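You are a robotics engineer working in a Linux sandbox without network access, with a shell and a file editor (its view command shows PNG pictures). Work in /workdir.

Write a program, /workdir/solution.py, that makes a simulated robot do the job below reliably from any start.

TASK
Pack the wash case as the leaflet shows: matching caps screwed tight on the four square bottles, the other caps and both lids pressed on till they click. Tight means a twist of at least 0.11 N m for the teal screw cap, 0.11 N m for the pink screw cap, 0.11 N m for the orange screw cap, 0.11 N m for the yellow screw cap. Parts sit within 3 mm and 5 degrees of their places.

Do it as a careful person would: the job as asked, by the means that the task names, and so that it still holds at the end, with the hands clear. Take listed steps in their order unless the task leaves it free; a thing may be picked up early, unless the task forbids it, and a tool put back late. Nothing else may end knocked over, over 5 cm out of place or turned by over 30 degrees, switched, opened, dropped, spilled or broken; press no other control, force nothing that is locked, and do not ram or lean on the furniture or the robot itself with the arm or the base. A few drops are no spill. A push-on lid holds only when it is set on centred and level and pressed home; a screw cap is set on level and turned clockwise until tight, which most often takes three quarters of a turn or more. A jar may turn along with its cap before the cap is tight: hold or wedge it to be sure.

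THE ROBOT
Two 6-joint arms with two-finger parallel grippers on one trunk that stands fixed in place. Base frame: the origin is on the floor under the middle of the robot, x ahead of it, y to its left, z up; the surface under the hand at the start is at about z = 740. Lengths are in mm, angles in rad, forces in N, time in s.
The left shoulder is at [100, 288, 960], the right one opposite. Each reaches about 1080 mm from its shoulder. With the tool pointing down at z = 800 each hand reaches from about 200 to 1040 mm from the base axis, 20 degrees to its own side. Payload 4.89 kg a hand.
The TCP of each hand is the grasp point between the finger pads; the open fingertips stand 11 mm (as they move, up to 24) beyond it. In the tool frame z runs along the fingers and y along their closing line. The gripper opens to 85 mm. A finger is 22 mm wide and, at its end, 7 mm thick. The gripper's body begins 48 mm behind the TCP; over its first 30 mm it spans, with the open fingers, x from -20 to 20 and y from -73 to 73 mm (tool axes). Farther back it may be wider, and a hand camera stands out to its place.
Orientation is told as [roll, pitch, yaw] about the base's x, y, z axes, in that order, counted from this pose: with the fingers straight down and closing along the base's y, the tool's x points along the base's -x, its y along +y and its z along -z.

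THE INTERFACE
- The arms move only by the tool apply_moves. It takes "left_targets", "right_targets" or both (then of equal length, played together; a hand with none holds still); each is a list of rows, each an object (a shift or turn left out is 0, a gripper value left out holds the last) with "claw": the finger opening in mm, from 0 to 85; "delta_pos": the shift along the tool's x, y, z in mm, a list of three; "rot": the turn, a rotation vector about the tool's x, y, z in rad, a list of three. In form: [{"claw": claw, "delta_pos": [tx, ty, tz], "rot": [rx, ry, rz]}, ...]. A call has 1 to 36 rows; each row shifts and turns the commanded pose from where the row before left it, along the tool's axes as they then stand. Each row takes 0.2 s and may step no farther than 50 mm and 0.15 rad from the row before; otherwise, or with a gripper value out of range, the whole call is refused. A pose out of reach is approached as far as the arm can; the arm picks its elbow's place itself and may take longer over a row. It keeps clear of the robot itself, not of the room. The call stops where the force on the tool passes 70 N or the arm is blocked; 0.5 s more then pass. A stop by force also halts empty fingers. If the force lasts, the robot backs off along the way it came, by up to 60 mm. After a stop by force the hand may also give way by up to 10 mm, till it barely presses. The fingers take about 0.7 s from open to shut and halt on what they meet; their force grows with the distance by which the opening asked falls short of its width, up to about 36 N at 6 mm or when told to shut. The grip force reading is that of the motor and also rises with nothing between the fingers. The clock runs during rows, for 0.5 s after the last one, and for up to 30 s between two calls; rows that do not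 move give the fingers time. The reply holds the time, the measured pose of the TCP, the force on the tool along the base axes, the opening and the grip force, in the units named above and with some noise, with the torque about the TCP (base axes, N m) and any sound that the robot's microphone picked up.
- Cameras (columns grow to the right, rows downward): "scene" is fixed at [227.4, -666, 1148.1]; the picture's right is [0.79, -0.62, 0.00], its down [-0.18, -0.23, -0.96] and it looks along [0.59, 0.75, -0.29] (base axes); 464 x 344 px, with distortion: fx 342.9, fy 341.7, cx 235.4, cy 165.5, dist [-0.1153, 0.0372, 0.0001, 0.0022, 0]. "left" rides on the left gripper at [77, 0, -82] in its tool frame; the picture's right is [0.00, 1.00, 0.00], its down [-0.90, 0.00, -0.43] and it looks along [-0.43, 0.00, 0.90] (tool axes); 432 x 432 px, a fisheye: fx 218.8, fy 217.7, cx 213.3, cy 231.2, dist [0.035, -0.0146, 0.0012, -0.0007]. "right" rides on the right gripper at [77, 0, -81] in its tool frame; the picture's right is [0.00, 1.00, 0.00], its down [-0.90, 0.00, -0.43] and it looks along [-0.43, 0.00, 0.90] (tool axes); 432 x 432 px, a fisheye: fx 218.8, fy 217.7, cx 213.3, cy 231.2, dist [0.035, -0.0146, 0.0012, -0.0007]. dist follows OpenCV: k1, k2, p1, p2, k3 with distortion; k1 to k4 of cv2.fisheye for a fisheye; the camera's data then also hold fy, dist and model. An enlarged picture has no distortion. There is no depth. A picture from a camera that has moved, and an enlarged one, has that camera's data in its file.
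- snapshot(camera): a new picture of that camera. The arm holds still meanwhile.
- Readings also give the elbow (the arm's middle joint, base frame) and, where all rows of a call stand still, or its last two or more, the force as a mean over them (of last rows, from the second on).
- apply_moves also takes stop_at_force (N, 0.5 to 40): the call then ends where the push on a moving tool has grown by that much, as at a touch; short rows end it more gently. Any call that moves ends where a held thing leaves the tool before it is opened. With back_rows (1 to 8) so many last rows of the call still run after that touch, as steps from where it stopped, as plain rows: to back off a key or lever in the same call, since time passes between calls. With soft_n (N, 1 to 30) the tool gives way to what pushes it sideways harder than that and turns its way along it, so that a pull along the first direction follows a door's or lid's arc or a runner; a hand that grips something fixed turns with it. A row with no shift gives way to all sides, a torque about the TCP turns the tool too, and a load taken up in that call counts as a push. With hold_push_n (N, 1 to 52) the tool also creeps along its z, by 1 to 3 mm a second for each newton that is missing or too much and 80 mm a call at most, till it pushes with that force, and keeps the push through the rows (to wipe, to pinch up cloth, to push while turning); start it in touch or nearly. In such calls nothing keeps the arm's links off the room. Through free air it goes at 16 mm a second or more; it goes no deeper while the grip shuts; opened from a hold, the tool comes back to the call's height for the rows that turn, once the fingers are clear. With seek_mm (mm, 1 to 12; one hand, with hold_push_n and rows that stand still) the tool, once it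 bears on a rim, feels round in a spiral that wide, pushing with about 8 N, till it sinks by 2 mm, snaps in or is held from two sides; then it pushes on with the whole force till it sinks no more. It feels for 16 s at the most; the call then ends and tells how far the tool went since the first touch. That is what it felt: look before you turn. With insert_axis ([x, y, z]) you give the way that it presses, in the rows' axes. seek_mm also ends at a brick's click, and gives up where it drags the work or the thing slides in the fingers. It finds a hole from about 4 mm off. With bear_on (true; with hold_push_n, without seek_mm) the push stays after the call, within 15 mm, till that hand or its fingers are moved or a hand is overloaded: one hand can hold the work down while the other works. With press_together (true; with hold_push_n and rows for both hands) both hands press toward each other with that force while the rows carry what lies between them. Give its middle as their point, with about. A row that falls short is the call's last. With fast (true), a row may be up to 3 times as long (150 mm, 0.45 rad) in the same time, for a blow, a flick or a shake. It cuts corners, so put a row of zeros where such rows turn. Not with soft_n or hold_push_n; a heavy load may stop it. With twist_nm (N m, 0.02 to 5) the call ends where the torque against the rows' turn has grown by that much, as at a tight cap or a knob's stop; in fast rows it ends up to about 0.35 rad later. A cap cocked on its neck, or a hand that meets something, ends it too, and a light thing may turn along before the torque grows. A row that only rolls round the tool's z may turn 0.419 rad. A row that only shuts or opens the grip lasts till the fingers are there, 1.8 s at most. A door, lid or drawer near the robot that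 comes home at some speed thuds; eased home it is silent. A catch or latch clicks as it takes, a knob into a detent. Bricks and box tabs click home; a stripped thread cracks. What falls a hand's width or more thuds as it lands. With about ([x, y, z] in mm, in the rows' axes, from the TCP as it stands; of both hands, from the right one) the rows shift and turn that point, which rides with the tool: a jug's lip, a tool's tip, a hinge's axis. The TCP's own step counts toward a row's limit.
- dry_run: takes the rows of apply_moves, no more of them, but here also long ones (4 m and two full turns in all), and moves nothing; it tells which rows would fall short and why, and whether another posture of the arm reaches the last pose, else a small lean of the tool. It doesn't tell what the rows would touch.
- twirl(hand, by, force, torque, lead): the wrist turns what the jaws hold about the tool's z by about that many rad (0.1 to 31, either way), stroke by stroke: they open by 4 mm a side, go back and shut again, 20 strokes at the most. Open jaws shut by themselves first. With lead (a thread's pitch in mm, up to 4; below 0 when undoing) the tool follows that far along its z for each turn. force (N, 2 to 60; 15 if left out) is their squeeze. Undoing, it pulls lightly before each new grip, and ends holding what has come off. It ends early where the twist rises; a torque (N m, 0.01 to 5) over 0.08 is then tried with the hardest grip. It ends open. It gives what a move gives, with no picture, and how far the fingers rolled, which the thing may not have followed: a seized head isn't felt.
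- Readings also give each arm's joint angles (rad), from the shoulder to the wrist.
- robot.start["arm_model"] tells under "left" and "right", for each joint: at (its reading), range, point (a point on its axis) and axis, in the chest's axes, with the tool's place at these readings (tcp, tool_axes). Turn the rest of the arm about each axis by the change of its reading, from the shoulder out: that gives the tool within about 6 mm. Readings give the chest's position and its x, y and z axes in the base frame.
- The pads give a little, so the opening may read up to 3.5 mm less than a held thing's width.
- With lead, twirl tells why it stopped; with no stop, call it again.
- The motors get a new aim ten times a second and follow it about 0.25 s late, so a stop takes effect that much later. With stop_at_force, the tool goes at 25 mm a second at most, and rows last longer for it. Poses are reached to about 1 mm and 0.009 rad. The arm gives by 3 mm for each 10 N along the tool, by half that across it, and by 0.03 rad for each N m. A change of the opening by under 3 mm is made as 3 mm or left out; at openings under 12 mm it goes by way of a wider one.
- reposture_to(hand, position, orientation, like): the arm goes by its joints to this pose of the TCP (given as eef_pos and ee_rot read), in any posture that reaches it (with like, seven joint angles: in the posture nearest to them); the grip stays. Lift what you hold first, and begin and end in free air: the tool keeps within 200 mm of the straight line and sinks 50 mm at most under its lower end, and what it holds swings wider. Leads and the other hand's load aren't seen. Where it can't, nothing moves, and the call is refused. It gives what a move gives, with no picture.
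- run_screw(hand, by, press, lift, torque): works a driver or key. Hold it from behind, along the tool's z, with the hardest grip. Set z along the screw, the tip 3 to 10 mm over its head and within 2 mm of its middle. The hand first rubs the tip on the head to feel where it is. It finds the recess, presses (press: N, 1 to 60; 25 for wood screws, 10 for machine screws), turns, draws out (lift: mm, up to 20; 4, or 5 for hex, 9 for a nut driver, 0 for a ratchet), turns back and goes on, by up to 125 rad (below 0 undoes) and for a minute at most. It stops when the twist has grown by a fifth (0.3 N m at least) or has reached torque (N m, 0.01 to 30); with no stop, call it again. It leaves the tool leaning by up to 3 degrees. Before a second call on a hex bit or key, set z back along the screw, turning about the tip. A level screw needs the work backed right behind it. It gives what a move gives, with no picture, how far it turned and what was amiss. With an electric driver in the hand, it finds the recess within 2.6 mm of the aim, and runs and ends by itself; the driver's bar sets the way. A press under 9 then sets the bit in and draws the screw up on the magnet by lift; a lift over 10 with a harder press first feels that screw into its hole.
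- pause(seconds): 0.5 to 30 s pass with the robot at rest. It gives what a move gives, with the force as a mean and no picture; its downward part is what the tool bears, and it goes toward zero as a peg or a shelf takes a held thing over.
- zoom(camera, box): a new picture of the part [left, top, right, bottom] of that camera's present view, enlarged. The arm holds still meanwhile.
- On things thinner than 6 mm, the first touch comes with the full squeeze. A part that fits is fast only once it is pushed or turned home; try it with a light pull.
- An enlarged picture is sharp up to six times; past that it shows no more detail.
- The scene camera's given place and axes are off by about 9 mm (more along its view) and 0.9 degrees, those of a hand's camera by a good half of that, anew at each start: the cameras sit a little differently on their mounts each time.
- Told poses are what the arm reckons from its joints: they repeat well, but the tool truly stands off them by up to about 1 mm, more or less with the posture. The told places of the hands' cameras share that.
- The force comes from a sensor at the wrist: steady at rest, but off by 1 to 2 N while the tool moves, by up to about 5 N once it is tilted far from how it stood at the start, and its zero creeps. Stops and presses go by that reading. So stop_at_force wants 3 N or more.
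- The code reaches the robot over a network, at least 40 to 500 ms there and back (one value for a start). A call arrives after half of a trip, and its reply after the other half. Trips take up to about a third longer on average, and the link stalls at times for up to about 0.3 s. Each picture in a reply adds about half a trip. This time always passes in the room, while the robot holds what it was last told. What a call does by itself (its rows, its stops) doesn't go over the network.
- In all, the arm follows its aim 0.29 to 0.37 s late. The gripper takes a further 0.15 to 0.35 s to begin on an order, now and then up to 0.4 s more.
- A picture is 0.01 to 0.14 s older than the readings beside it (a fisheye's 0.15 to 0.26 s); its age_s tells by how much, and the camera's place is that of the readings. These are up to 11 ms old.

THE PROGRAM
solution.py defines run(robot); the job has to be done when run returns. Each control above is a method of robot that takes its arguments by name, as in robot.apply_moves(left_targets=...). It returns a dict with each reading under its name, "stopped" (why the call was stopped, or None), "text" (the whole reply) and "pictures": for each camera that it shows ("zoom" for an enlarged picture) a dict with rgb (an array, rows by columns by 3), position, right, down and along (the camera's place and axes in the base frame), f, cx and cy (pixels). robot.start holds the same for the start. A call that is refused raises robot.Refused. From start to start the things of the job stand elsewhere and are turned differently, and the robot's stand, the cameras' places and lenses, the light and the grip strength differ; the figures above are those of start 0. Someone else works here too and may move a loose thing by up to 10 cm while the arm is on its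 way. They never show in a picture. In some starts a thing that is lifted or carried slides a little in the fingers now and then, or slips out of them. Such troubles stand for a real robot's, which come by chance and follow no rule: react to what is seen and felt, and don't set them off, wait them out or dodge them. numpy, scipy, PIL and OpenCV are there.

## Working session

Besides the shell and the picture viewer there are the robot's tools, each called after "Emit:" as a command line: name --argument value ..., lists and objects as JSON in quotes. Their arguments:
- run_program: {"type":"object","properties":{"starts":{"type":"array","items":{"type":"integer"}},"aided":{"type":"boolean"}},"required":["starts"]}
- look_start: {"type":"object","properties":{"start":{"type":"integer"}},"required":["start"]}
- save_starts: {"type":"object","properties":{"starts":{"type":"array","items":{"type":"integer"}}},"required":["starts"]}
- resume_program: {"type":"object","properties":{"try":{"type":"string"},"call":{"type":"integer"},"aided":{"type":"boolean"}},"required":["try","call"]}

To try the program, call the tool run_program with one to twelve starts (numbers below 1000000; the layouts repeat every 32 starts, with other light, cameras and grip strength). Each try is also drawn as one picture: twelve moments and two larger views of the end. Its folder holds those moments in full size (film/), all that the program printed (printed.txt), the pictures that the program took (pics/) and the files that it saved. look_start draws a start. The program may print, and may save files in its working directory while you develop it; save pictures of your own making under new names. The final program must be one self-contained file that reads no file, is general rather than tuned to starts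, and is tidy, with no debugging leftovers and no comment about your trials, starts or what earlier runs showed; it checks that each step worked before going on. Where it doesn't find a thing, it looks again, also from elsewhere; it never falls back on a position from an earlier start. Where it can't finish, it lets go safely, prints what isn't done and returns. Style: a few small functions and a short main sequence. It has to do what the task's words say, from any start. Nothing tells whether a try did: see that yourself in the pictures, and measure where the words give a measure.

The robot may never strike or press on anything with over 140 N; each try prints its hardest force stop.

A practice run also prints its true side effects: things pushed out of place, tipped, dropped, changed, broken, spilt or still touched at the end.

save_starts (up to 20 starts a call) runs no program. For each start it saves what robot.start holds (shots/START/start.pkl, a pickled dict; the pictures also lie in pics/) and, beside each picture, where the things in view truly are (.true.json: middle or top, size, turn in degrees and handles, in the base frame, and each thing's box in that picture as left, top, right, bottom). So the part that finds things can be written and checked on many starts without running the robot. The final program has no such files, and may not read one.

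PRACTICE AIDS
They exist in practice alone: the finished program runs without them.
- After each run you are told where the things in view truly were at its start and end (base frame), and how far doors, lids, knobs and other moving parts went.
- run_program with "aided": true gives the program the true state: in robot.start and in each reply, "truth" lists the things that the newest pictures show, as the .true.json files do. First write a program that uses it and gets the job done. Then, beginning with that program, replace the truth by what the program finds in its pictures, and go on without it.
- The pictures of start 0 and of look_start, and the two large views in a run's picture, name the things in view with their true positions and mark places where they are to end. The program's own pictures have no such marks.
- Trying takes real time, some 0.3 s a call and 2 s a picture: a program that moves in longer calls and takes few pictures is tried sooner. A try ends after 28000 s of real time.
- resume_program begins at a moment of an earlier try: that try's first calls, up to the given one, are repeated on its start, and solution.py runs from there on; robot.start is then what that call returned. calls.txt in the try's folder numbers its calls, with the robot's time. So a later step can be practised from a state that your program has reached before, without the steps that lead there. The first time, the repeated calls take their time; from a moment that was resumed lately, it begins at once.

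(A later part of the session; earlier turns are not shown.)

Emit:
run_program --starts '[142,143,144,145,147,148]' --aided true

```text
start 142: the program ran to its end; ended at 2847 s after 1319 calls; force stops 0; side effects: none; picture: runs/031_start142/film.png
truly, at the start (base frame, mm): wash case middle [665.0, -10.0, 754.0], turned -90.0 degrees; shampoo bottle middle [918.0, 245.0, 776.0], turned 155.0 degrees; conditioner bottle middle [922.0, 310.0, 776.0], turned 58.0 degrees; shower gel bottle middle [675.0, 279.0, 776.0], turned -87.0 degrees; lotion bottle middle [532.0, 105.0, 776.0], turned 79.0 degrees; spray bottle middle [416.0, 147.0, 777.0], turned -138.0 degrees; cream pot middle [590.0, 281.0, 762.0], turned 172.0 degrees; travel toothbrush middle [767.0, 335.0, 785.0], turned -93.0 degrees; lip balm middle [780.0, 136.0, 771.0], turned -54.0 degrees; soap case middle [677.0, 385.0, 769.0], turned -10.0 degrees; teal screw cap middle [571.0, 205.0, 749.0], turned 159.0 degrees; pink screw cap middle [640.0, 191.0, 749.0], turned 44.0 degrees; orange screw cap middle [770.0, -9.0, 749.0], turned -23.0 degrees; yellow screw cap middle [833.0, 257.0, 749.0], turned 53.0 degrees; purple spray cap middle [819.0, -102.0, 753.0], turned 68.0 degrees; white pot lid middle [712.0, 196.0, 747.0], turned 149.0 degrees
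truly, at the end (base frame, mm): wash case middle [634.0, -70.0, 754.0], turned -91.0 degrees; shampoo bottle middle [665.0, 16.0, 782.0], turned 87.0 degrees; conditioner bottle middle [665.0, -42.0, 782.0], turned -3.0 degrees; shower gel bottle middle [664.0, -100.0, 782.0], turned 87.0 degrees; lotion bottle middle [663.0, -158.0, 782.0], turned 87.0 degrees; spray bottle middle [604.0, 28.0, 783.0], turned -3.0 degrees; cream pot middle [604.0, -28.0, 768.0], turned -172.0 degrees; travel toothbrush middle [602.0, -80.0, 791.0], turned 146.0 degrees; lip balm middle [601.0, -121.0, 777.0], turned -130.0 degrees; soap case middle [601.0, -167.0, 775.0], turned -91.0 degrees; teal screw cap middle [665.0, 16.0, 815.0], turned 119.0 degrees; pink screw cap middle [665.0, -42.0, 815.0], turned 42.0 degrees; orange screw cap middle [664.0, -100.0, 815.0], turned -29.0 degrees; yellow screw cap middle [663.0, -158.0, 815.0], turned 5.0 degrees; purple spray cap middle [604.0, 28.0, 813.0], turned -130.0 degrees; white pot lid middle [604.0, -28.0, 790.0], turned 79.0 degrees
shampoo bottle: the left camera could not be calibrated
conditioner bottle: dropped on purpose
shower gel bottle: dropped on purpose
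teal screw cap: dropped on purpose
pink screw cap: dropped on purpose
toothbrush: dropped on purpose
cream pot: dropped on purpose
spray bottle: dropped on purpose
spray bottle: it does not go in
spray bottle: the part slipped out of the fingers
soap case: dropped on purpose
soap case: the part slipped out of the fingers
lip balm: dropped on purpose
lip balm: it does not go in
green tube cap: dropped on purpose
purple spray cap: dropped on purpose
The wash case is packed.

start 143: the program ran to its end; ended at 3201 s after 1414 calls; force stops 0; side effects: none; picture: runs/031_start143/film.png
truly, at the start (base frame, mm): wash case middle [695.0, -52.0, 754.0], turned -96.0 degrees; shampoo bottle middle [879.0, 247.0, 776.0], turned -122.0 degrees; conditioner bottle middle [897.0, 434.0, 776.0], turned 101.0 degrees; shower gel bottle middle [825.0, -56.0, 776.0], turned -134.0 degrees; lotion bottle middle [671.0, 195.0, 776.0], turned 124.0 degrees; spray bottle middle [942.0, 245.0, 777.0], turned 61.0 degrees; cream pot middle [743.0, 210.0, 762.0], turned 149.0 degrees; travel toothbrush middle [800.0, 231.0, 785.0], turned -109.0 degrees; lip balm middle [963.0, 151.0, 771.0], turned -77.0 degrees; soap case middle [811.0, 333.0, 769.0], turned -140.0 degrees; teal screw cap middle [908.0, -181.0, 749.0], turned -6.0 degrees; pink screw cap middle [647.0, 279.0, 749.0], turned -161.0 degrees; orange screw cap middle [863.0, 188.0, 749.0], turned -113.0 degrees; yellow screw cap middle [903.0, -89.0, 749.0], turned 130.0 degrees; purple spray cap middle [825.0, -161.0, 753.0], turned 47.0 degrees; white pot lid middle [903.0, 54.0, 747.0], turned 129.0 degrees
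truly, at the end (base frame, mm): wash case middle [694.0, -50.0, 754.0], turned -96.0 degrees; shampoo bottle middle [733.0, 33.0, 782.0], turned -8.0 degrees; conditioner bottle middle [727.0, -25.0, 782.0], turned -98.0 degrees; shower gel bottle middle [720.0, -82.0, 782.0], turned 82.0 degrees; lotion bottle middle [714.0, -140.0, 782.0], turned 173.0 degrees; spray bottle middle [674.0, 51.0, 783.0], turned -57.0 degrees; cream pot middle [667.0, -6.0, 768.0], turned -17.0 degrees; travel toothbrush middle [660.0, -56.0, 791.0], turned 73.0 degrees; lip balm middle [656.0, -98.0, 777.0], turned -167.0 degrees; soap case middle [651.0, -143.0, 775.0], turned -96.0 degrees; teal screw cap middle [733.0, 33.0, 815.0], turned 92.0 degrees; pink screw cap middle [727.0, -25.0, 815.0], turned 176.0 degrees; orange screw cap middle [720.0, -82.0, 815.0], turned -122.0 degrees; yellow screw cap middle [714.0, -140.0, 815.0], turned 43.0 degrees; purple spray cap middle [674.0, 51.0, 813.0], turned 159.0 degrees; white pot lid middle [667.0, -6.0, 790.0], turned -135.0 degrees
shampoo bottle: dropped on purpose
conditioner bottle: dropped on purpose
shower gel bottle: dropped on purpose
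pink screw cap: dropped on purpose
yellow screw cap: it is not where it was seen
yellow screw cap: dropped on purpose
toothbrush: dropped on purpose
cream pot: dropped on purpose
spray bottle: the part slipped out of the fingers
spray bottle: dropped on purpose
spray bottle: the part slipped out of the fingers
soap case: dropped on purpose
lip balm: dropped on purpose
lip balm: something is in the way
lip balm: it does not go in
green tube cap: the part slipped out of the fingers
green tube cap: dropped on purpose
green tube cap: no hand can get at it
green tube cap: no hand can get at it
green tube cap: no hand can get at it
green tube cap: dropped on purpose
Not done: green tube cap, clear lid

start 144: the program ran to its end; ended at 2216 s after 989 calls; force stops 0; side effects: none; picture: runs/031_start144/film.png
truly, at the start (base frame, mm): wash case middle [592.0, 20.0, 754.0], turned -18.0 degrees; shampoo bottle middle [635.0, 431.0, 776.0], turned -47.0 degrees; conditioner bottle middle [702.0, 320.0, 776.0], turned 53.0 degrees; shower gel bottle middle [471.0, 208.0, 776.0], turned 92.0 degrees; lotion bottle middle [740.0, 427.0, 776.0], turned -161.0 degrees; spray bottle middle [538.0, 158.0, 777.0], turned -94.0 degrees; cream pot middle [670.0, 170.0, 762.0], turned 5.0 degrees; travel toothbrush middle [743.0, 375.0, 785.0], turned -110.0 degrees; lip balm middle [684.0, 228.0, 771.0], turned 39.0 degrees; soap case middle [804.0, 394.0, 769.0], turned 35.0 degrees; teal screw cap middle [696.0, -116.0, 749.0], turned 66.0 degrees; pink screw cap middle [994.0, 288.0, 749.0], turned 57.0 degrees; orange screw cap middle [895.0, -6.0, 749.0], turned 129.0 degrees; yellow screw cap middle [833.0, -99.0, 749.0], turned -145.0 degrees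; purple spray cap middle [804.0, -16.0, 753.0], turned -97.0 degrees; white pot lid middle [879.0, 140.0, 747.0], turned 164.0 degrees
truly, at the end (base frame, mm): wash case middle [592.0, 19.0, 754.0], turned -19.0 degrees; shampoo bottle middle [519.0, 75.0, 782.0], turned -21.0 degrees; conditioner bottle middle [574.0, 57.0, 782.0], turned -21.0 degrees; shower gel bottle middle [629.0, 38.0, 782.0], turned 69.0 degrees; lotion bottle middle [684.0, 19.0, 782.0], turned -111.0 degrees; spray bottle middle [490.0, 21.0, 783.0], turned 74.0 degrees; cream pot middle [543.0, 3.0, 768.0], turned -120.0 degrees; travel toothbrush middle [592.0, -15.0, 791.0], turned -83.0 degrees; lip balm middle [631.0, -29.0, 777.0], turned -30.0 degrees; soap case middle [674.0, -42.0, 775.0], turned 161.0 degrees; teal screw cap middle [519.0, 75.0, 815.0], turned -71.0 degrees; pink screw cap middle [574.0, 57.0, 815.0], turned -141.0 degrees; orange screw cap middle [629.0, 38.0, 815.0], turned -40.0 degrees; yellow screw cap middle [684.0, 19.0, 815.0], turned -150.0 degrees; purple spray cap middle [490.0, 21.0, 813.0], turned -125.0 degrees; white pot lid middle [543.0, 3.0, 790.0], turned 129.0 degrees
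shampoo bottle: dropped on purpose
toothbrush: dropped on purpose
cream pot: dropped on purpose
spray bottle: dropped on purpose
soap case: the part slipped out of the fingers
lip balm: dropped on purpose
green tube cap: dropped on purpose
white pot lid: dropped on purpose
purple spray cap: dropped on purpose
The wash case is packed.

start 145: the program ran to its end; ended at 2522 s after 1151 calls; force stops 0; side effects: none; picture: runs/031_start145/film.png
truly, at the start (base frame, mm): wash case middle [566.0, -56.0, 754.0], turned -81.0 degrees; shampoo bottle middle [680.0, 157.0, 776.0], turned 151.0 degrees; conditioner bottle middle [690.0, 448.0, 776.0], turned -76.0 degrees; shower gel bottle middle [700.0, 334.0, 776.0], turned -159.0 degrees; lotion bottle middle [889.0, 182.0, 776.0], turned 73.0 degrees; spray bottle middle [771.0, 354.0, 777.0], turned 7.0 degrees; cream pot middle [796.0, 37.0, 762.0], turned -143.0 degrees; travel toothbrush middle [872.0, 340.0, 785.0], turned -107.0 degrees; lip balm middle [464.0, 347.0, 771.0], turned -96.0 degrees; soap case middle [858.0, -163.0, 769.0], turned 28.0 degrees; teal screw cap middle [862.0, 34.0, 749.0], turned -33.0 degrees; pink screw cap middle [700.0, 77.0, 749.0], turned -66.0 degrees; orange screw cap middle [796.0, -62.0, 749.0], turned -85.0 degrees; yellow screw cap middle [702.0, -187.0, 749.0], turned -96.0 degrees; purple spray cap middle [748.0, -46.0, 753.0], turned -89.0 degrees; white pot lid middle [829.0, 147.0, 747.0], turned -3.0 degrees
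truly, at the end (base frame, mm): wash case middle [566.0, -56.0, 754.0], turned -81.0 degrees; shampoo bottle middle [582.0, 35.0, 782.0], turned -173.0 degrees; conditioner bottle middle [591.0, -22.0, 782.0], turned 97.0 degrees; shower gel bottle middle [600.0, -79.0, 782.0], turned 97.0 degrees; lotion bottle middle [610.0, -137.0, 782.0], turned 7.0 degrees; spray bottle middle [518.0, 36.0, 783.0], turned -60.0 degrees; cream pot middle [528.0, -19.0, 768.0], turned -162.0 degrees; travel toothbrush middle [537.0, -70.0, 791.0], turned 156.0 degrees; lip balm middle [542.0, -112.0, 777.0], turned 90.0 degrees; soap case middle [550.0, -157.0, 775.0], turned 99.0 degrees; teal screw cap middle [582.0, 35.0, 815.0], turned 7.0 degrees; pink screw cap middle [591.0, -22.0, 815.0], turned 41.0 degrees; orange screw cap middle [600.0, -79.0, 815.0], turned -17.0 degrees; yellow screw cap middle [610.0, -137.0, 815.0], turned -12.0 degrees; purple spray cap middle [518.0, 36.0, 813.0], turned -166.0 degrees; white pot lid middle [528.0, -19.0, 790.0], turned -54.0 degrees
conditioner bottle: dropped on purpose
teal screw cap: dropped on purpose
pink screw cap: dropped on purpose
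yellow screw cap: dropped on purpose
toothbrush: dropped on purpose
spray bottle: dropped on purpose
soap case: dropped on purpose
lip balm: dropped on purpose
green tube cap: dropped on purpose
white pot lid: dropped on purpose
purple spray cap: dropped on purpose
The wash case is packed.

start 147: the program ran to its end; ended at 3130 s after 1203 calls; force stops 0; side effects: none; picture: runs/031_start147/film.png
truly, at the start (base frame, mm): wash case middle [627.0, -56.0, 754.0], turned -92.0 degrees; shampoo bottle middle [734.0, 266.0, 776.0], turned -156.0 degrees; conditioner bottle middle [649.0, 290.0, 776.0], turned -81.0 degrees; shower gel bottle middle [517.0, 409.0, 776.0], turned -38.0 degrees; lotion bottle middle [758.0, 118.0, 776.0], turned -174.0 degrees; spray bottle middle [902.0, 279.0, 777.0], turned -115.0 degrees; cream pot middle [739.0, 200.0, 762.0], turned -154.0 degrees; travel toothbrush middle [682.0, 342.0, 785.0], turned -106.0 degrees; lip balm middle [602.0, 249.0, 771.0], turned -111.0 degrees; soap case middle [441.0, 114.0, 769.0], turned 47.0 degrees; teal screw cap middle [760.0, -8.0, 749.0], turned 54.0 degrees; pink screw cap middle [784.0, 406.0, 749.0], turned -35.0 degrees; orange screw cap middle [770.0, -123.0, 749.0], turned 102.0 degrees; yellow screw cap middle [818.0, 262.0, 749.0], turned -146.0 degrees; purple spray cap middle [851.0, -6.0, 753.0], turned -84.0 degrees; white pot lid middle [807.0, 174.0, 747.0], turned 94.0 degrees
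truly, at the end (base frame, mm): wash case middle [628.0, -56.0, 754.0], turned -93.0 degrees; shampoo bottle middle [662.0, 29.0, 782.0], turned -5.0 degrees; conditioner bottle middle [659.0, -29.0, 782.0], turned 174.0 degrees; shower gel bottle middle [656.0, -87.0, 782.0], turned 174.0 degrees; lotion bottle middle [652.0, -144.0, 782.0], turned 84.0 degrees; spray bottle middle [602.0, 44.0, 783.0], turned -154.0 degrees; cream pot middle [598.0, -13.0, 768.0], turned -173.0 degrees; travel toothbrush middle [595.0, -64.0, 791.0], turned -22.0 degrees; lip balm middle [593.0, -106.0, 777.0], turned -127.0 degrees; soap case middle [590.0, -151.0, 775.0], turned -94.0 degrees; teal screw cap middle [662.0, 29.0, 815.0], turned 94.0 degrees; pink screw cap middle [659.0, -29.0, 815.0], turned -70.0 degrees; orange screw cap middle [656.0, -87.0, 815.0], turned 46.0 degrees; yellow screw cap middle [652.0, -144.0, 815.0], turned 149.0 degrees; purple spray cap middle [602.0, 44.0, 813.0], turned -43.0 degrees; white pot lid middle [598.0, -13.0, 790.0], turned 81.0 degrees
shampoo bottle: dropped on purpose
shower gel bottle: dropped on purpose
orange screw cap: dropped on purpose
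orange screw cap: it does not go in
orange screw cap: it is not where it was seen
toothbrush: dropped on purpose
cream pot: dropped on purpose
spray bottle: dropped on purpose
soap case: dropped on purpose
lip balm: dropped on purpose
white pot lid: dropped on purpose
The wash case is packed.

start 148: the program ran to its end; ended at 2337 s after 1103 calls; force stops 0; side effects: none; picture: runs/031_start148/film.png
truly, at the start (base frame, mm): wash case middle [682.0, 32.0, 754.0], turned -85.0 degrees; shampoo bottle middle [476.0, 274.0, 776.0], turned -19.0 degrees; conditioner bottle middle [695.0, 302.0, 776.0], turned -176.0 degrees; shower gel bottle middle [833.0, 215.0, 776.0], turned -94.0 degrees; lotion bottle middle [569.0, 209.0, 776.0], turned -17.0 degrees; spray bottle middle [633.0, 331.0, 777.0], turned 162.0 degrees; cream pot middle [903.0, 368.0, 762.0], turned -62.0 degrees; travel toothbrush middle [770.0, 393.0, 785.0], turned -106.0 degrees; lip balm middle [653.0, 256.0, 771.0], turned -145.0 degrees; soap case middle [711.0, 227.0, 769.0], turned 108.0 degrees; teal screw cap middle [796.0, -47.0, 749.0], turned 34.0 degrees; pink screw cap middle [696.0, 524.0, 749.0], turned -177.0 degrees; orange screw cap middle [841.0, -242.0, 749.0], turned -85.0 degrees; yellow screw cap middle [797.0, 56.0, 749.0], turned -74.0 degrees; purple spray cap middle [559.0, 36.0, 753.0], turned 43.0 degrees; white pot lid middle [834.0, 298.0, 747.0], turned 147.0 degrees
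truly, at the end (base frame, mm): wash case middle [682.0, 32.0, 754.0], turned -85.0 degrees; shampoo bottle middle [704.0, 121.0, 782.0], turned -87.0 degrees; conditioner bottle middle [709.0, 63.0, 782.0], turned 93.0 degrees; shower gel bottle middle [714.0, 6.0, 782.0], turned -177.0 degrees; lotion bottle middle [720.0, -52.0, 782.0], turned -87.0 degrees; spray bottle middle [641.0, 126.0, 783.0], turned 136.0 degrees; cream pot middle [646.0, 70.0, 768.0], turned -125.0 degrees; travel toothbrush middle [650.0, 19.0, 791.0], turned 177.0 degrees; lip balm middle [649.0, 77.0, 821.0], turned 138.0 degrees; soap case middle [659.0, -68.0, 775.0], turned 96.0 degrees; teal screw cap middle [704.0, 121.0, 815.0], turned 69.0 degrees; pink screw cap middle [709.0, 63.0, 815.0], turned 174.0 degrees; orange screw cap middle [714.0, 6.0, 815.0], turned 69.0 degrees; yellow screw cap middle [720.0, -52.0, 815.0], turned -23.0 degrees; purple spray cap middle [641.0, 126.0, 813.0], turned 79.0 degrees; white pot lid middle [481.0, 200.0, 747.0], turned 161.0 degrees
shampoo bottle: dropped on purpose
yellow screw cap: dropped on purpose
toothbrush: dropped on purpose
cream pot: dropped on purpose
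spray bottle: dropped on purpose
spray bottle: the part slipped out of the fingers
spray bottle: the part slipped out of the fingers
lip balm: dropped on purpose
lip balm: it is not to be seen
lip balm: it is not to be seen
lip balm: it is not to be seen
lip balm: dropped on purpose
lip balm: something is in the way
lip balm: something is in the way
lip balm: something is in the way
Not done: lip balm, white pot lid, clear lid
```

```bash
cd /workdir; ls; wc -l src/*.py; cat build.sh; cat ex.sh
```

```text
__pycache__
ba.py
ba2.py
build.sh
col.py
dims.py
dims2.py
dims3.py
e1.py
e10.py
e11.py
e2.py
e3.py
e4.py
e5.py
e6.py
e7.py
e8.py
e9.py
ex.sh
fake.py
grid.py
kin0.py
lib.py
m26.npy
m26r.npy
mont.py
pics
runs
scenes.pkl
shots
show.py
showlog.py
solution.py
src
src_022
src_023b
start0
t1.py
t10.py
t11.py
t12.py
t13.py
t14.py
t15.py
t16.py
t17.py
t18.py
t19.py
t2.py
t20.py
t21.py
t22.py
t23.py
t24.py
t25.py
t26.py
t27.py
t28.py
t29.py
t3.py
t30.py
t31.py
t32.py
t33.py
t34.py
t35.py
t36.py
t37.py
t38.py
t39.py
t4.py
t40.py
t41.py
t42.py
t5.py
t6.py
t7.py
t8.py
t9.py
tab.py
truth.py
v
vis0.py
xlib.py
  308 src/a_shapes.py
  316 src/b_vision.py
  206 src/c_plan.py
   85 src/d_arm.py
  224 src/e_scene.py
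  191 src/f_looks.py
  319 src/g_work.py
   97 src/y_debug.py
 1746 total
#!/bin/sh
# ./build.sh -> dev build with logging; ./build.sh final -> plain program
cd /workdir
if [ "$1" = final ]; then cat src/[a-g]_*.py > solution.py; else cat src/[a-g]_*.py src/y_debug.py $1 > solution.py; fi
python3 -m py_compile solution.py
#!/bin/sh
for r in "$@"; do echo "=== $r"; grep -E 'DROP|EXAMINE|TROUBLE|CRASH|left the tool' runs/$r/log.txt | grep -v 'dropped on purpose' | sed -E "s/'name': '[^']*', //; s/'size': \[[^]]*\], //; s/, 'foot_top_z'.*//; s/'yaw': [-0-9.]*, //; s/ up \[[^]]*\]//; s/ case \[.*//; s/([0-9]{2,3})\.[0-9]*/\1/g; s/ +/ /g; s/\{'centre'://; s/F \[.*left the tool.*/SLIP/" | cut -c1-160; done
```

```bash
cd /workdir; ./ex.sh 031_start143 031_start148 | cut -c1-220 | head -150
```

```text
=== 031_start143
 99 DROP shampoo bottle share 0.00 at [879 246 900 ]
 152 EXAMINE shampoo bottle #36 17 guesses q=0.67 [835 152 756] axis [-0.61 -0.79 0. ] true  [836, 151, 757], 'tilt': 90
 199 DROP conditioner bottle share 0.00 at [896 433 896]
 245 EXAMINE conditioner bottle #58 10 guesses q=0.90 [899 434 776] axis [-0. -0. 1.] true  [898, 434, 776], 'tilt': 0
 296 DROP shower gel bottle share 0.00 at [822 -54 901]
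 352 EXAMINE shower gel bottle #80 21 guesses q=0.81 [ 783 -106 756] axis [-0.63 -0.77 -0. ] true  [784, -108, 757], 'tilt': 90
 566 DROP pink screw cap share 0.84 at [715 21 873]
 608 EXAMINE pink screw cap #120 9 guesses q=0.98 [646 29 776] axis [0. 0. 1.] true  [647, 28, 777], 'tilt': 0
 740 EXAMINE orange screw cap #130 5 guesses q=0.98 [880 112 748] axis [-0. -0. 1.] true  [881, 112, 749], 'tilt': 0
 877 !! TROUBLE yellow screw cap it is not where it was seen
 923 EXAMINE yellow screw cap #152 5 guesses q=0.98 [806 -94 748] axis [0. 0. 1.] true  [807, -96, 749], 'tilt': 0
 950 DROP yellow screw cap share 0.36 at [ 781 -107 873]
 995 EXAMINE yellow screw cap #168 5 guesses q=0.92 [ 817 -142 748] axis [ 0. -0. 1.] true  [818, -144, 749], 'tilt': 180
1192 DROP toothbrush share 0.00 at [799 230 909]
1236 EXAMINE toothbrush #199 9 guesses q=0.95 [702 246 750] axis [-0.99 0.15 -0. ] true  [702, 246, 751], 'tilt': 90
1321 DROP cream pot share 0.59 at [699 88 886]
1378 EXAMINE cream pot #221 6 guesses q=0.56 [628 246 759] axis [0.61 0.79 0. ] true  [629, 245, 759], 'tilt': 90
1448 pick_up>move t=1692 l [942 244 914] w 0.0 SLIP
1448 !! TROUBLE spray bottle the part slipped out of the fingers
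1487 EXAMINE spray bottle #247 10 guesses q=0.83 [937 344 753] axis [-0.07 1. -0. ] true  [937, 344, 754], 'tilt': 90
1502 DROP spray bottle share 0.00 at [936 345 879]
1548 EXAMINE spray bottle #262 12 guesses q=0.83 [956 269 753] axis [-0.12 0.99 -0. ] true  [957, 269, 754], 'tilt': 90
1597 pick_up>move t=1887 l [700 181 886] w 0.0 SLIP
1597 !! TROUBLE spray bottle the part slipped out of the fingers
1645 EXAMINE spray bottle #281 9 guesses q=0.80 [714 204 753] axis [-0.5 -0.87 0. ] true  [715, 203, 754], 'tilt': 90
1694 DROP soap case share 0.28 at [766 201 894]
1736 EXAMINE soap case #303 10 guesses q=0.88 [737 355 752] axis [-0.46 -0.89 -0. ] true  [737, 355, 753], 'tilt': 90
1818 DROP lip balm share 0.00 at [963 151 891]
1859 EXAMINE lip balm #329 7 guesses q=0.94 [989 184 749] axis [0.6 0.8 0. ] true  [989, 184, 750], 'tilt': 90
1908 !! TROUBLE lip balm something is in the way
1950 EXAMINE lip balm #347 8 guesses q=0.96 [842 242 749] axis [-0.26 -0.96 0. ] true  [843, 242, 749], 'tilt': 90
2099 !! TROUBLE lip balm it does not go in
2160 EXAMINE lip balm #369 1 guesses q=1.00 [489 -68 770] axis [-0. -0. 1.] true  [490, -70, 771], 'tilt': 0
2208 pick_up>move t=2624 l [1050 308 885] w 0.0 SLIP
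2208 !! TROUBLE green tube cap the part slipped out of the fingers
2245 EXAMINE green tube cap #392 9 guesses q=0.99 [1073 305 751] axis [ 0.96 -0.28 0. ] true None
2264 DROP green tube cap share 0.00 at [1073 304 876]
2305 EXAMINE green tube cap #408 10 guesses q=0.99 [1143 288 751] axis [-0.96 0.26 -0. ] true None
2309 !! TROUBLE green tube cap no hand can get at it
2344 !! TROUBLE green tube cap no hand can get at it
2378 !! TROUBLE green tube cap no hand can get at it
2428 DROP white pot lid share 0.00 at [904 54 873 ]
2479 EXAMINE white pot lid #454 1 guesses q=0.71 [913 51 747] axis [ 0. -0. 1.] true  [914, 51, 747], 'tilt': 180
2615 EXAMINE purple spray cap #470 5 guesses q=0.99 [ 832 -172 752] axis [0. 0. 1.] true  [833, -174, 753], 'tilt': 0
=== 031_start148
 90 DROP shampoo bottle share 0.00 at [476 274 901]
 142 EXAMINE shampoo bottle #36 21 guesses q=0.60 [416 295 756] axis [-0.94 0.33 0. ] true  [417, 295, 757], 'tilt': 90
 695 DROP yellow screw cap share 0.25 at [780 32 874]
 743 EXAMINE yellow screw cap #108 5 guesses q=0.96 [810 50 752] axis [-0.78 0.63 -0. ] true  [810, 49, 753], 'tilt': 90
 948 DROP toothbrush share 0.00 at [769 393 910]
 992 EXAMINE toothbrush #139 6 guesses q=0.97 [777 274 750] axis [-0.58 -0.81 -0. ] true  [778, 273, 751], 'tilt': 90
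1090 DROP cream pot share 0.00 at [903 368 886]
1145 EXAMINE cream pot #165 6 guesses q=0.47 [904 333 761] axis [-0. -0. 1.] true  [905, 332, 762], 'tilt': 0
1193 DROP spray bottle share 0.00 at [633 331 902]
1232 EXAMINE spray bottle #187 8 guesses q=0.81 [683 296 753] axis [ 0.85 -0.53 -0. ] true  [682, 296, 754], 'tilt': 90
1274 pick_up>move t=1421 l [560 322 886] w 0.0 SLIP
1274 !! TROUBLE spray bottle the part slipped out of the fingers
1313 EXAMINE spray bottle #206 6 guesses q=0.75 [515 304 754] axis [-0.89 -0.45 -0. ] true  [516, 303, 754], 'tilt': 90
1324 pick_up>move t=1493 l [524 307 887] w 0.0 SLIP
1324 !! TROUBLE spray bottle the part slipped out of the fingers
1362 EXAMINE spray bottle #221 6 guesses q=0.81 [548 327 753] axis [-0.85 -0.52 0. ] true  [548, 326, 754], 'tilt': 90
1437 DROP lip balm share 0.66 at [653 77 895]
1466 !! TROUBLE lip balm it is not to be seen
1494 !! TROUBLE lip balm it is not to be seen
1523 !! TROUBLE lip balm it is not to be seen
1740 DROP white pot lid share 0.26 at [788 244 872]
1780 EXAMINE white pot lid #307 1 guesses q=0.53 [738 233 747] axis [0. 0. 1.] true  [739, 232, 747], 'tilt': 0
1801 !! TROUBLE white pot lid something is in the way
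1870 !! TROUBLE white pot lid something is in the way
1947 !! TROUBLE white pot lid something is in the way
```

```bash
cd /workdir; cat src/a_shapes.py
```

```text
"""Packs the wash case in the order of its leaflet.

The hand cameras are calibrated on the case, every thing is found by its colour and shape, and each part
is then picked, checked in the fingers and set home under force guard. Lengths are in mm, angles in rad.
"""
import re
from contextlib import suppress
from functools import lru_cache
from itertools import product

import cv2
import numpy as np
from numpy.linalg import inv, norm
from scipy.optimize import differential_evolution
from scipy.spatial import ConvexHull
from scipy.spatial.transform import Rotation

TABLE = 740.0
FLOOR, FOAM = 6.0, 28.0  # heights of the pockets' floor and of the foam's top over the table
PI = np.pi


class Trouble(Exception):
    """A step did not work."""


# ---------------------------------------------------------------- geometry

def pose(at=(0, 0, 0), yaw=0.0, pitch=0.0, roll=0.0):
    matrix = np.eye(4)
    matrix[:3, :3] = Rotation.from_euler('xyz', [roll, pitch, yaw]).as_matrix()
    matrix[:3, 3] = at
    return matrix


def nudge(step):
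    """The pose of a shift and a rotation vector."""
    matrix = pose(step[:3])
    matrix[:3, :3] = Rotation.from_rotvec(step[3:]).as_matrix()
    return matrix


def turn_of(matrix):
    """The rotation vector of a pose."""
    return Rotation.from_matrix(matrix[:3, :3]).as_rotvec()


def raised(matrix, by):
    return pose((0, 0, by)) @ matrix


def moved(matrix, points):
    return np.asarray(points, float) @ matrix[:3, :3].T + matrix[:3, 3]


def unit(vectors):
    return vectors / norm(vectors, axis=-1, keepdims=True)


def wrapped(angle):
    return (angle + PI) % (2 * PI) - PI


def lattice(low, high, spacing):
    """Points that fill a box, no farther apart than spacing."""
    axes = [np.linspace(a, b, int(np.ceil(abs(b - a) / spacing)) + 1) for a, b in zip(low, high)]
    return np.array(list(product(*axes)))


def along(ring, spacing):
    """Evenly spaced points on a closed polygon, and its direction at each."""
    sides = np.roll(ring, -1, 0) - ring
    lengths = norm(sides, axis=1)
    ends = np.cumsum(lengths)
    way = np.arange(spacing / 2, ends[-1], spacing)
    side = np.searchsorted(ends, way)
    direction = unit(sides[side])
    return ring[side] + direction * (way - ends[side] + lengths[side])[:, None], direction


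class Piece:
    """A convex solid of one colour; 'pale' is white or grey without a sharp outline, None is clear or unknown."""

    def __init__(self, colour, corners):
        self.colour, self.corners = colour, np.array(corners, float)
        self.planes = np.unique(ConvexHull(self.corners).equations.round(5), axis=0)

    def distance(self, points):
        return (points @ self.planes[:, :3].T + self.planes[:, 3]).max(-1)

    def entry(self, eye, points):
        """The share of the way from eye to each point at which the line enters the piece; inf if never."""
        slope = (points - eye) @ self.planes[:, :3].T + 1e-9
        share = -(eye @ self.planes[:, :3].T + self.planes[:, 3]) / slope
        enter = np.where(slope < 0, share, 0).max(-1)
        return np.where(enter < np.where(slope > 0, share, np.inf).min(-1), enter, np.inf)

    def outline(self, eye, spacing):
        """Points of the silhouette seen from eye, and its direction (the piece lies to the left)."""
        sight = self.corners - eye
        ahead = unit(sight.mean(0))
        right = unit(np.cross(ahead, np.eye(3)[np.argmin(abs(ahead))]))
        flat = sight @ np.c_[right, np.cross(right, ahead)] / (sight @ ahead)[:, None]
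        return along(self.corners[cv2.convexHull(np.float32(1000 * flat), returnPoints=False).ravel()], spacing)

    def rim(self, eye, spacing):
        """The same for the half of an end's rim that is not part of the silhouette."""
        heights = self.corners[:, 2]
        ring = self.corners[heights == heights.max()] if eye[2] > 0 else self.corners[heights == heights.min()][::-1]
        points, directions = along(ring, spacing)
        near = (np.cross(directions, (0, 0, np.sign(eye[2]))) * (eye - points)).sum(1) > 0
        return points[near], directions[near]


def circle(z, radius):
    return [(radius * np.cos(a), radius * np.sin(a), z) for a in np.linspace(0, 2 * PI, 36, endpoint=False)]


def oblong(z, x, y, cut=0.01):
    quarter = [(x, y - cut), (x - cut, y), (cut - x, y), (-x, y - cut)]
    return [(sign * a, sign * b, z) for sign in (1, -1) for a, b in quarter]


def rod(colour, *levels):
    """A round piece from (z, radius) levels."""
    return Piece(colour, [corner for level in levels for corner in circle(*level)])


def block(colour, *levels):
    """A square piece from (z, half length, half width, corner cut) levels."""
    return Piece(colour, [corner for level in levels for corner in oblong(*level)])


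def box(colour, low, high):
    return Piece(colour, list(product(*zip(low, high))))


# ---------------------------------------------------------------- the things of the job

class Thing:
    """Convex pieces that stand on z = 0 of their own frame; the first is the one to look for and to grip."""

    def __init__(self, name, pieces, repeats=1):
        self.name, self.pieces, self.colour = name, pieces, pieces[0].colour
        self.opaque, self.outlined = pieces, [piece for piece in pieces if piece.colour not in (None, 'pale')]
        self.repeats = repeats  # how often it looks the same in a full turn; 0 if it is round
        self.corners = np.vstack([piece.corners for piece in pieces])
        self.height = self.corners[:, 2].max()
        self.middle = (self.corners.min(0) + self.corners.max(0)) / 2
        self.radius = norm(self.corners - self.middle, axis=1).max()
        self.pale = self.colour == 'white' and self.radius < 50
        self.pose = None

    @property
    def centre(self):
        return moved(self.pose, self.middle)

    def distance(self, points):
        local = moved(inv(self.pose), points)
        return np.min([piece.distance(local) for piece in self.pieces], 0)

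    def entry(self, eye, points, colour=None):
        back = inv(self.pose)
        eye, points = moved(back, eye), moved(back, points)
        shares = [piece.entry(eye, points) for piece in self.opaque if colour in (None, piece.colour)]
        return np.min(shares + [np.full(len(points), np.inf)], 0)

    def edges(self, eye, spacing):
        """(colour, points, directions) of the outlines seen from eye, all in the thing's own frame.

        White sides take on the colour of the table, so a white part is also known by its rims.
        """
        rims = [piece for piece in self.pieces if piece.colour == 'white'] if self.pale else []
        return ([(piece.colour, *piece.outline(eye, spacing)) for piece in self.outlined]
                + [(piece.colour, *piece.rim(eye, spacing)) for piece in rims])

    def probes(self, rest):
        """(x, y, z, colour, weight): its colours from above in a pose of rest, and a ring that lacks them."""
        corners, back = moved(rest, self.corners), inv(rest)
        ground = lattice((*corners.min(0)[:2] - 12, 0), (*corners.max(0)[:2] + 12, 0), 4 if self.radius < 200 else 8)
        pieces = [piece for piece in self.pieces if piece.colour]
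        tops = np.array([500 * (1 - piece.entry(moved(back, ground + (0, 0, 500)), moved(back, ground)))
                         for piece in pieces])
        inside = np.flatnonzero(np.isfinite(tops.max(0)))
        apart = norm(ground[:, None] - ground[inside], axis=2)
        ring = np.flatnonzero((apart.min(1) > 6) & (apart.min(1) < 13))
        low = moved(rest, self.pieces[0].corners)[:, 2].min() + 8
        probes = []
        for cells, models, weight in (inside, inside, 0.5), (ring, inside[apart[ring].argmin(1)], -0.5):
            for (x, y, _), top in zip(ground[cells], tops[:, models].T):
                probes += [(x, y, top.max() - 2, pieces[top.argmax()].colour, weight / len(cells)),
                           (x, y, top.max() - 2 if self.radius > 200 else low, self.colour, weight / len(cells))]
        return [(x, y, z, 'pale' if self.pale else colour, weight) for x, y, z, colour, weight in probes]


class Part(Thing):
    """A thing to pack: where it goes in the case, how it is fixed there and how low the fingertips may reach."""

    def __init__(self, name, pieces, repeats, place, fixing, tips, host=None):
        super().__init__(name, pieces, repeats)
        self.place, self.fixing, self.tips, self.host = pose(place), fixing, tips, host
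        self.hollow, self.facing_known = host is not None, True
        self.brought = self.packed = False  # it has been carried toward the case; it is fast in its place
        self.doubted = []  # places where a close look did not show it
        self.tried, self.faced = [], []  # poses in which a hand has gone for it, and has looked at it
        self.guesses = []  # poses between which a close look has yet to decide
        self.solid = np.vstack([piece.corners for piece in pieces if piece.colour])  # what the fingers close on
        self.seam = 0  # the height of a thin line round it, if it has one


POCKETS = {'teal': (-87, 30, 17.5, 17.5), 'pink': (-29, 30, 17.5, 17.5), 'orange': (29, 30, 17.5, 17.5),
           'yellow': (87, 30, 17.5, 17.5), 'spray': (-98, -32, 14.5), 'pot': (-42, -32, 19.5),
           'brush': (10, -32, 11.5), 'balm': (52, -32, 10), 'soap': (97, -32, 13.5, 21.5)}
BOTTLES = {'teal': 'shampoo', 'pink': 'conditioner', 'orange': 'shower gel', 'yellow': 'lotion'}


class Case(Thing):
    """The case is seen by its foam: the outer edge, the pockets and the colour marks."""

    def __init__(self):
        super().__init__('wash case', [block('white', (0, 128, 66), (FOAM - 0.1, 128, 66))])
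        holes = list(POCKETS.values()) + [(POCKETS[colour][0], 6, 14, 3.5) for colour in BOTTLES]
        self.rings = [np.array(oblong(FOAM, 124, 62))] + [
            np.array((circle if len(size) == 1 else oblong)(FOAM, *size))[::-1] + (x, y, 0) for x, y, *size in holes]

    def edges(self, eye, spacing):
        """The outer edge is left out where the foam's side, of the same white, faces the eye."""
        (points, directions), *holes = (along(ring, 2 * spacing) for ring in self.rings)
        far = (np.cross(directions, (0, 0, 1)) * (eye - points)).sum(1) < 0
        return [('white', *map(np.vstack, zip((points[far], directions[far]), *holes)))]

    def probes(self, rest):
        points = lattice((-136, -72, FOAM), (136, 72, FOAM), 8)
        within = [[cv2.pointPolygonTest(np.float32(ring[:, :2]), tuple(point[:2]), False) > 0 for ring in self.rings]
                  for point in points]
        foam = np.array([inside[0] and not any(inside[1:]) for inside in within])
        return ([(*point, 'white', 1 / foam.sum() if on else -1 / (~foam).sum()) for point, on in zip(points, foam)]
                + [(POCKETS[colour][0], 6, FOAM, colour, 0.1) for colour in BOTTLES])


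def parts_in_order():
    """The parts in the order of the leaflet."""
    def standing(name, pocket, repeats, tips, *pieces):
        return Part(name, pieces, repeats, (*POCKETS[pocket][:2], FLOOR), 'pocket', tips)

    def cap(name, host, seat, fixing, tips, piece):
        return Part(name, [piece], 0, host.place[:3, 3] + (0, 0, seat), fixing, tips, host)

    def bottle(colour):
        body = block(colour, (0, 16.2, 16.2, 2.4), (0.6, 16.8, 16.8, 2.6), (56.2, 16.8, 16.8, 2.6), (60, 12.8, 12.8))
        neck = rod(colour, (60, 7.8), (70.8, 7.8), (72, 6.9))
        labels = [box('pale', (-x, -y, 23.5), (x, y, 54)) for x, y in ((16.85, 13.4), (13.4, 16.85))]
        return standing(f'{BOTTLES[colour]} bottle', colour, 4, 32, body, neck, *labels,
                        rod('white', (72, 5.8), (72.2, 5.8)))

    bottles = [bottle(colour) for colour in BOTTLES]
    screw_caps = [cap(f'{host.colour} screw cap', host, 60, 'screw', 3,
                      rod(host.colour, (0, 12.5), (2, 12.8), (15.8, 12.8), (17.8, 12.1))) for host in bottles]
    brush = standing('toothbrush', 'brush', 0, 26, rod('green', (0, 10), (1, 10.9), (45.5, 10.9), (46.5, 9.8)),
                     rod('green', (46.5, 7.8), (53, 7.8)), rod('pale', (53, 5), (90, 5)))
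    pot = standing('cream pot', 'pot', 0, 24, rod('white', (0, 18.2), (1, 19), (35.5, 19)),
                   rod('white', (35.5, 16), (42.4, 16), (43.4, 15.1)), rod('wood', (43.4, 13.8), (43.5, 13.8)))
    spray = standing('spray bottle', 'spray', 0, 30, rod('purple', (0, 13), (1, 13.9), (53, 13.9), (54, 12.8)),
                     rod('pale', (54, 10.4), (62, 10.4)), rod('white', (62, 10.4), (63, 9.6)),
                     rod('pale', (63, 6), (74.5, 6)))
    soap = standing('soap case', 'soap', 2, 32,
                    block('blue', (0, 11, 19, 1), (2, 12.9, 20.8, 1.8), (55.5, 12.9, 20.8, 1.8), (58, 10.3, 18.2, 0.5)))
    soap.seam = 35.9
    balm = standing('lip balm', 'balm', 0, 35,
                    rod('red', (11.6, 9.4), (60.6, 9.4), (61.6, 8.4)), rod('pale', (0, 9.4), (11.6, 9.4)))
    push_caps = [cap('green tube cap', brush, 46, 'snap', 14, rod('green', (0, 11), (48.3, 11))),
                 cap('white pot lid', pot, 36, 'snap', 3, rod('white', (0, 19.5), (14.9, 19.5))),
                 cap('purple spray cap', spray, 54, 'snap', 5, rod('purple', (0, 13.8), (25.5, 13.8)))]
    handle = block('blue', (91.3, 7.7, 38.6, 1), (115, 7.7, 38.6, 1), (116.5, 6.2, 38.2, 0.5))
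    lid = Part('clear lid', [handle, block(None, (0, 66, 128), (91.3, 66, 128))], 2, (0, 0, 18), 'snap', 95)
    lid.place, lid.opaque = lid.place @ pose(yaw=PI / 2), [handle]
    return bottles + screw_caps + [brush, pot, spray, soap, balm] + push_caps + [lid]


def leaflet():
    """It leans back at 60 degrees from its foot line; only its lower half is looked for."""
    def sheet(colour, length):
        return Piece(colour, [(0.5 * up + thick, y, 0.866 * up)
                              for up in (0, length) for y in (-210, 210) for thick in (0, 3)])
    return Thing('leaflet', [sheet('white', 150), sheet(None, 297)])


def fingertip(opening):
    """How far the fingertips stand beyond the TCP."""
    return np.sqrt(57.15 ** 2 - (opening / 2 - 4.9) ** 2) - 32.3


def gripper_boxes(opening):
    """The pads, fingers, knuckles, links and palm as (low, high) corners in the tool's frame."""
    half, tip = opening / 2, fingertip(opening)
    finger = [((-11, half, tip - 38), (11, half + 7, tip)),
              ((-8, half + 7, tip - 38), (8, half + 13, tip - 6)),
              ((-14, half + 2, tip - 46), (14, half + 16, tip - 38)),
              ((-14, half + 2, tip - 58), (14, half + 32, tip - 44)),
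              ((-20, 10, -85), (20, max(half + 30, 66), tip - 58))]
    both = [(np.multiply(low, (1, side, 1)), np.multiply(high, (1, side, 1)))
            for low, high in finger for side in (1, -1)]
    return both + [((-20, -24, -85), (20, 24, -48))]


@lru_cache(None)
def gripper_pieces(opening):
    return [box(None, low, high) for low, high in gripper_boxes(opening)]
```

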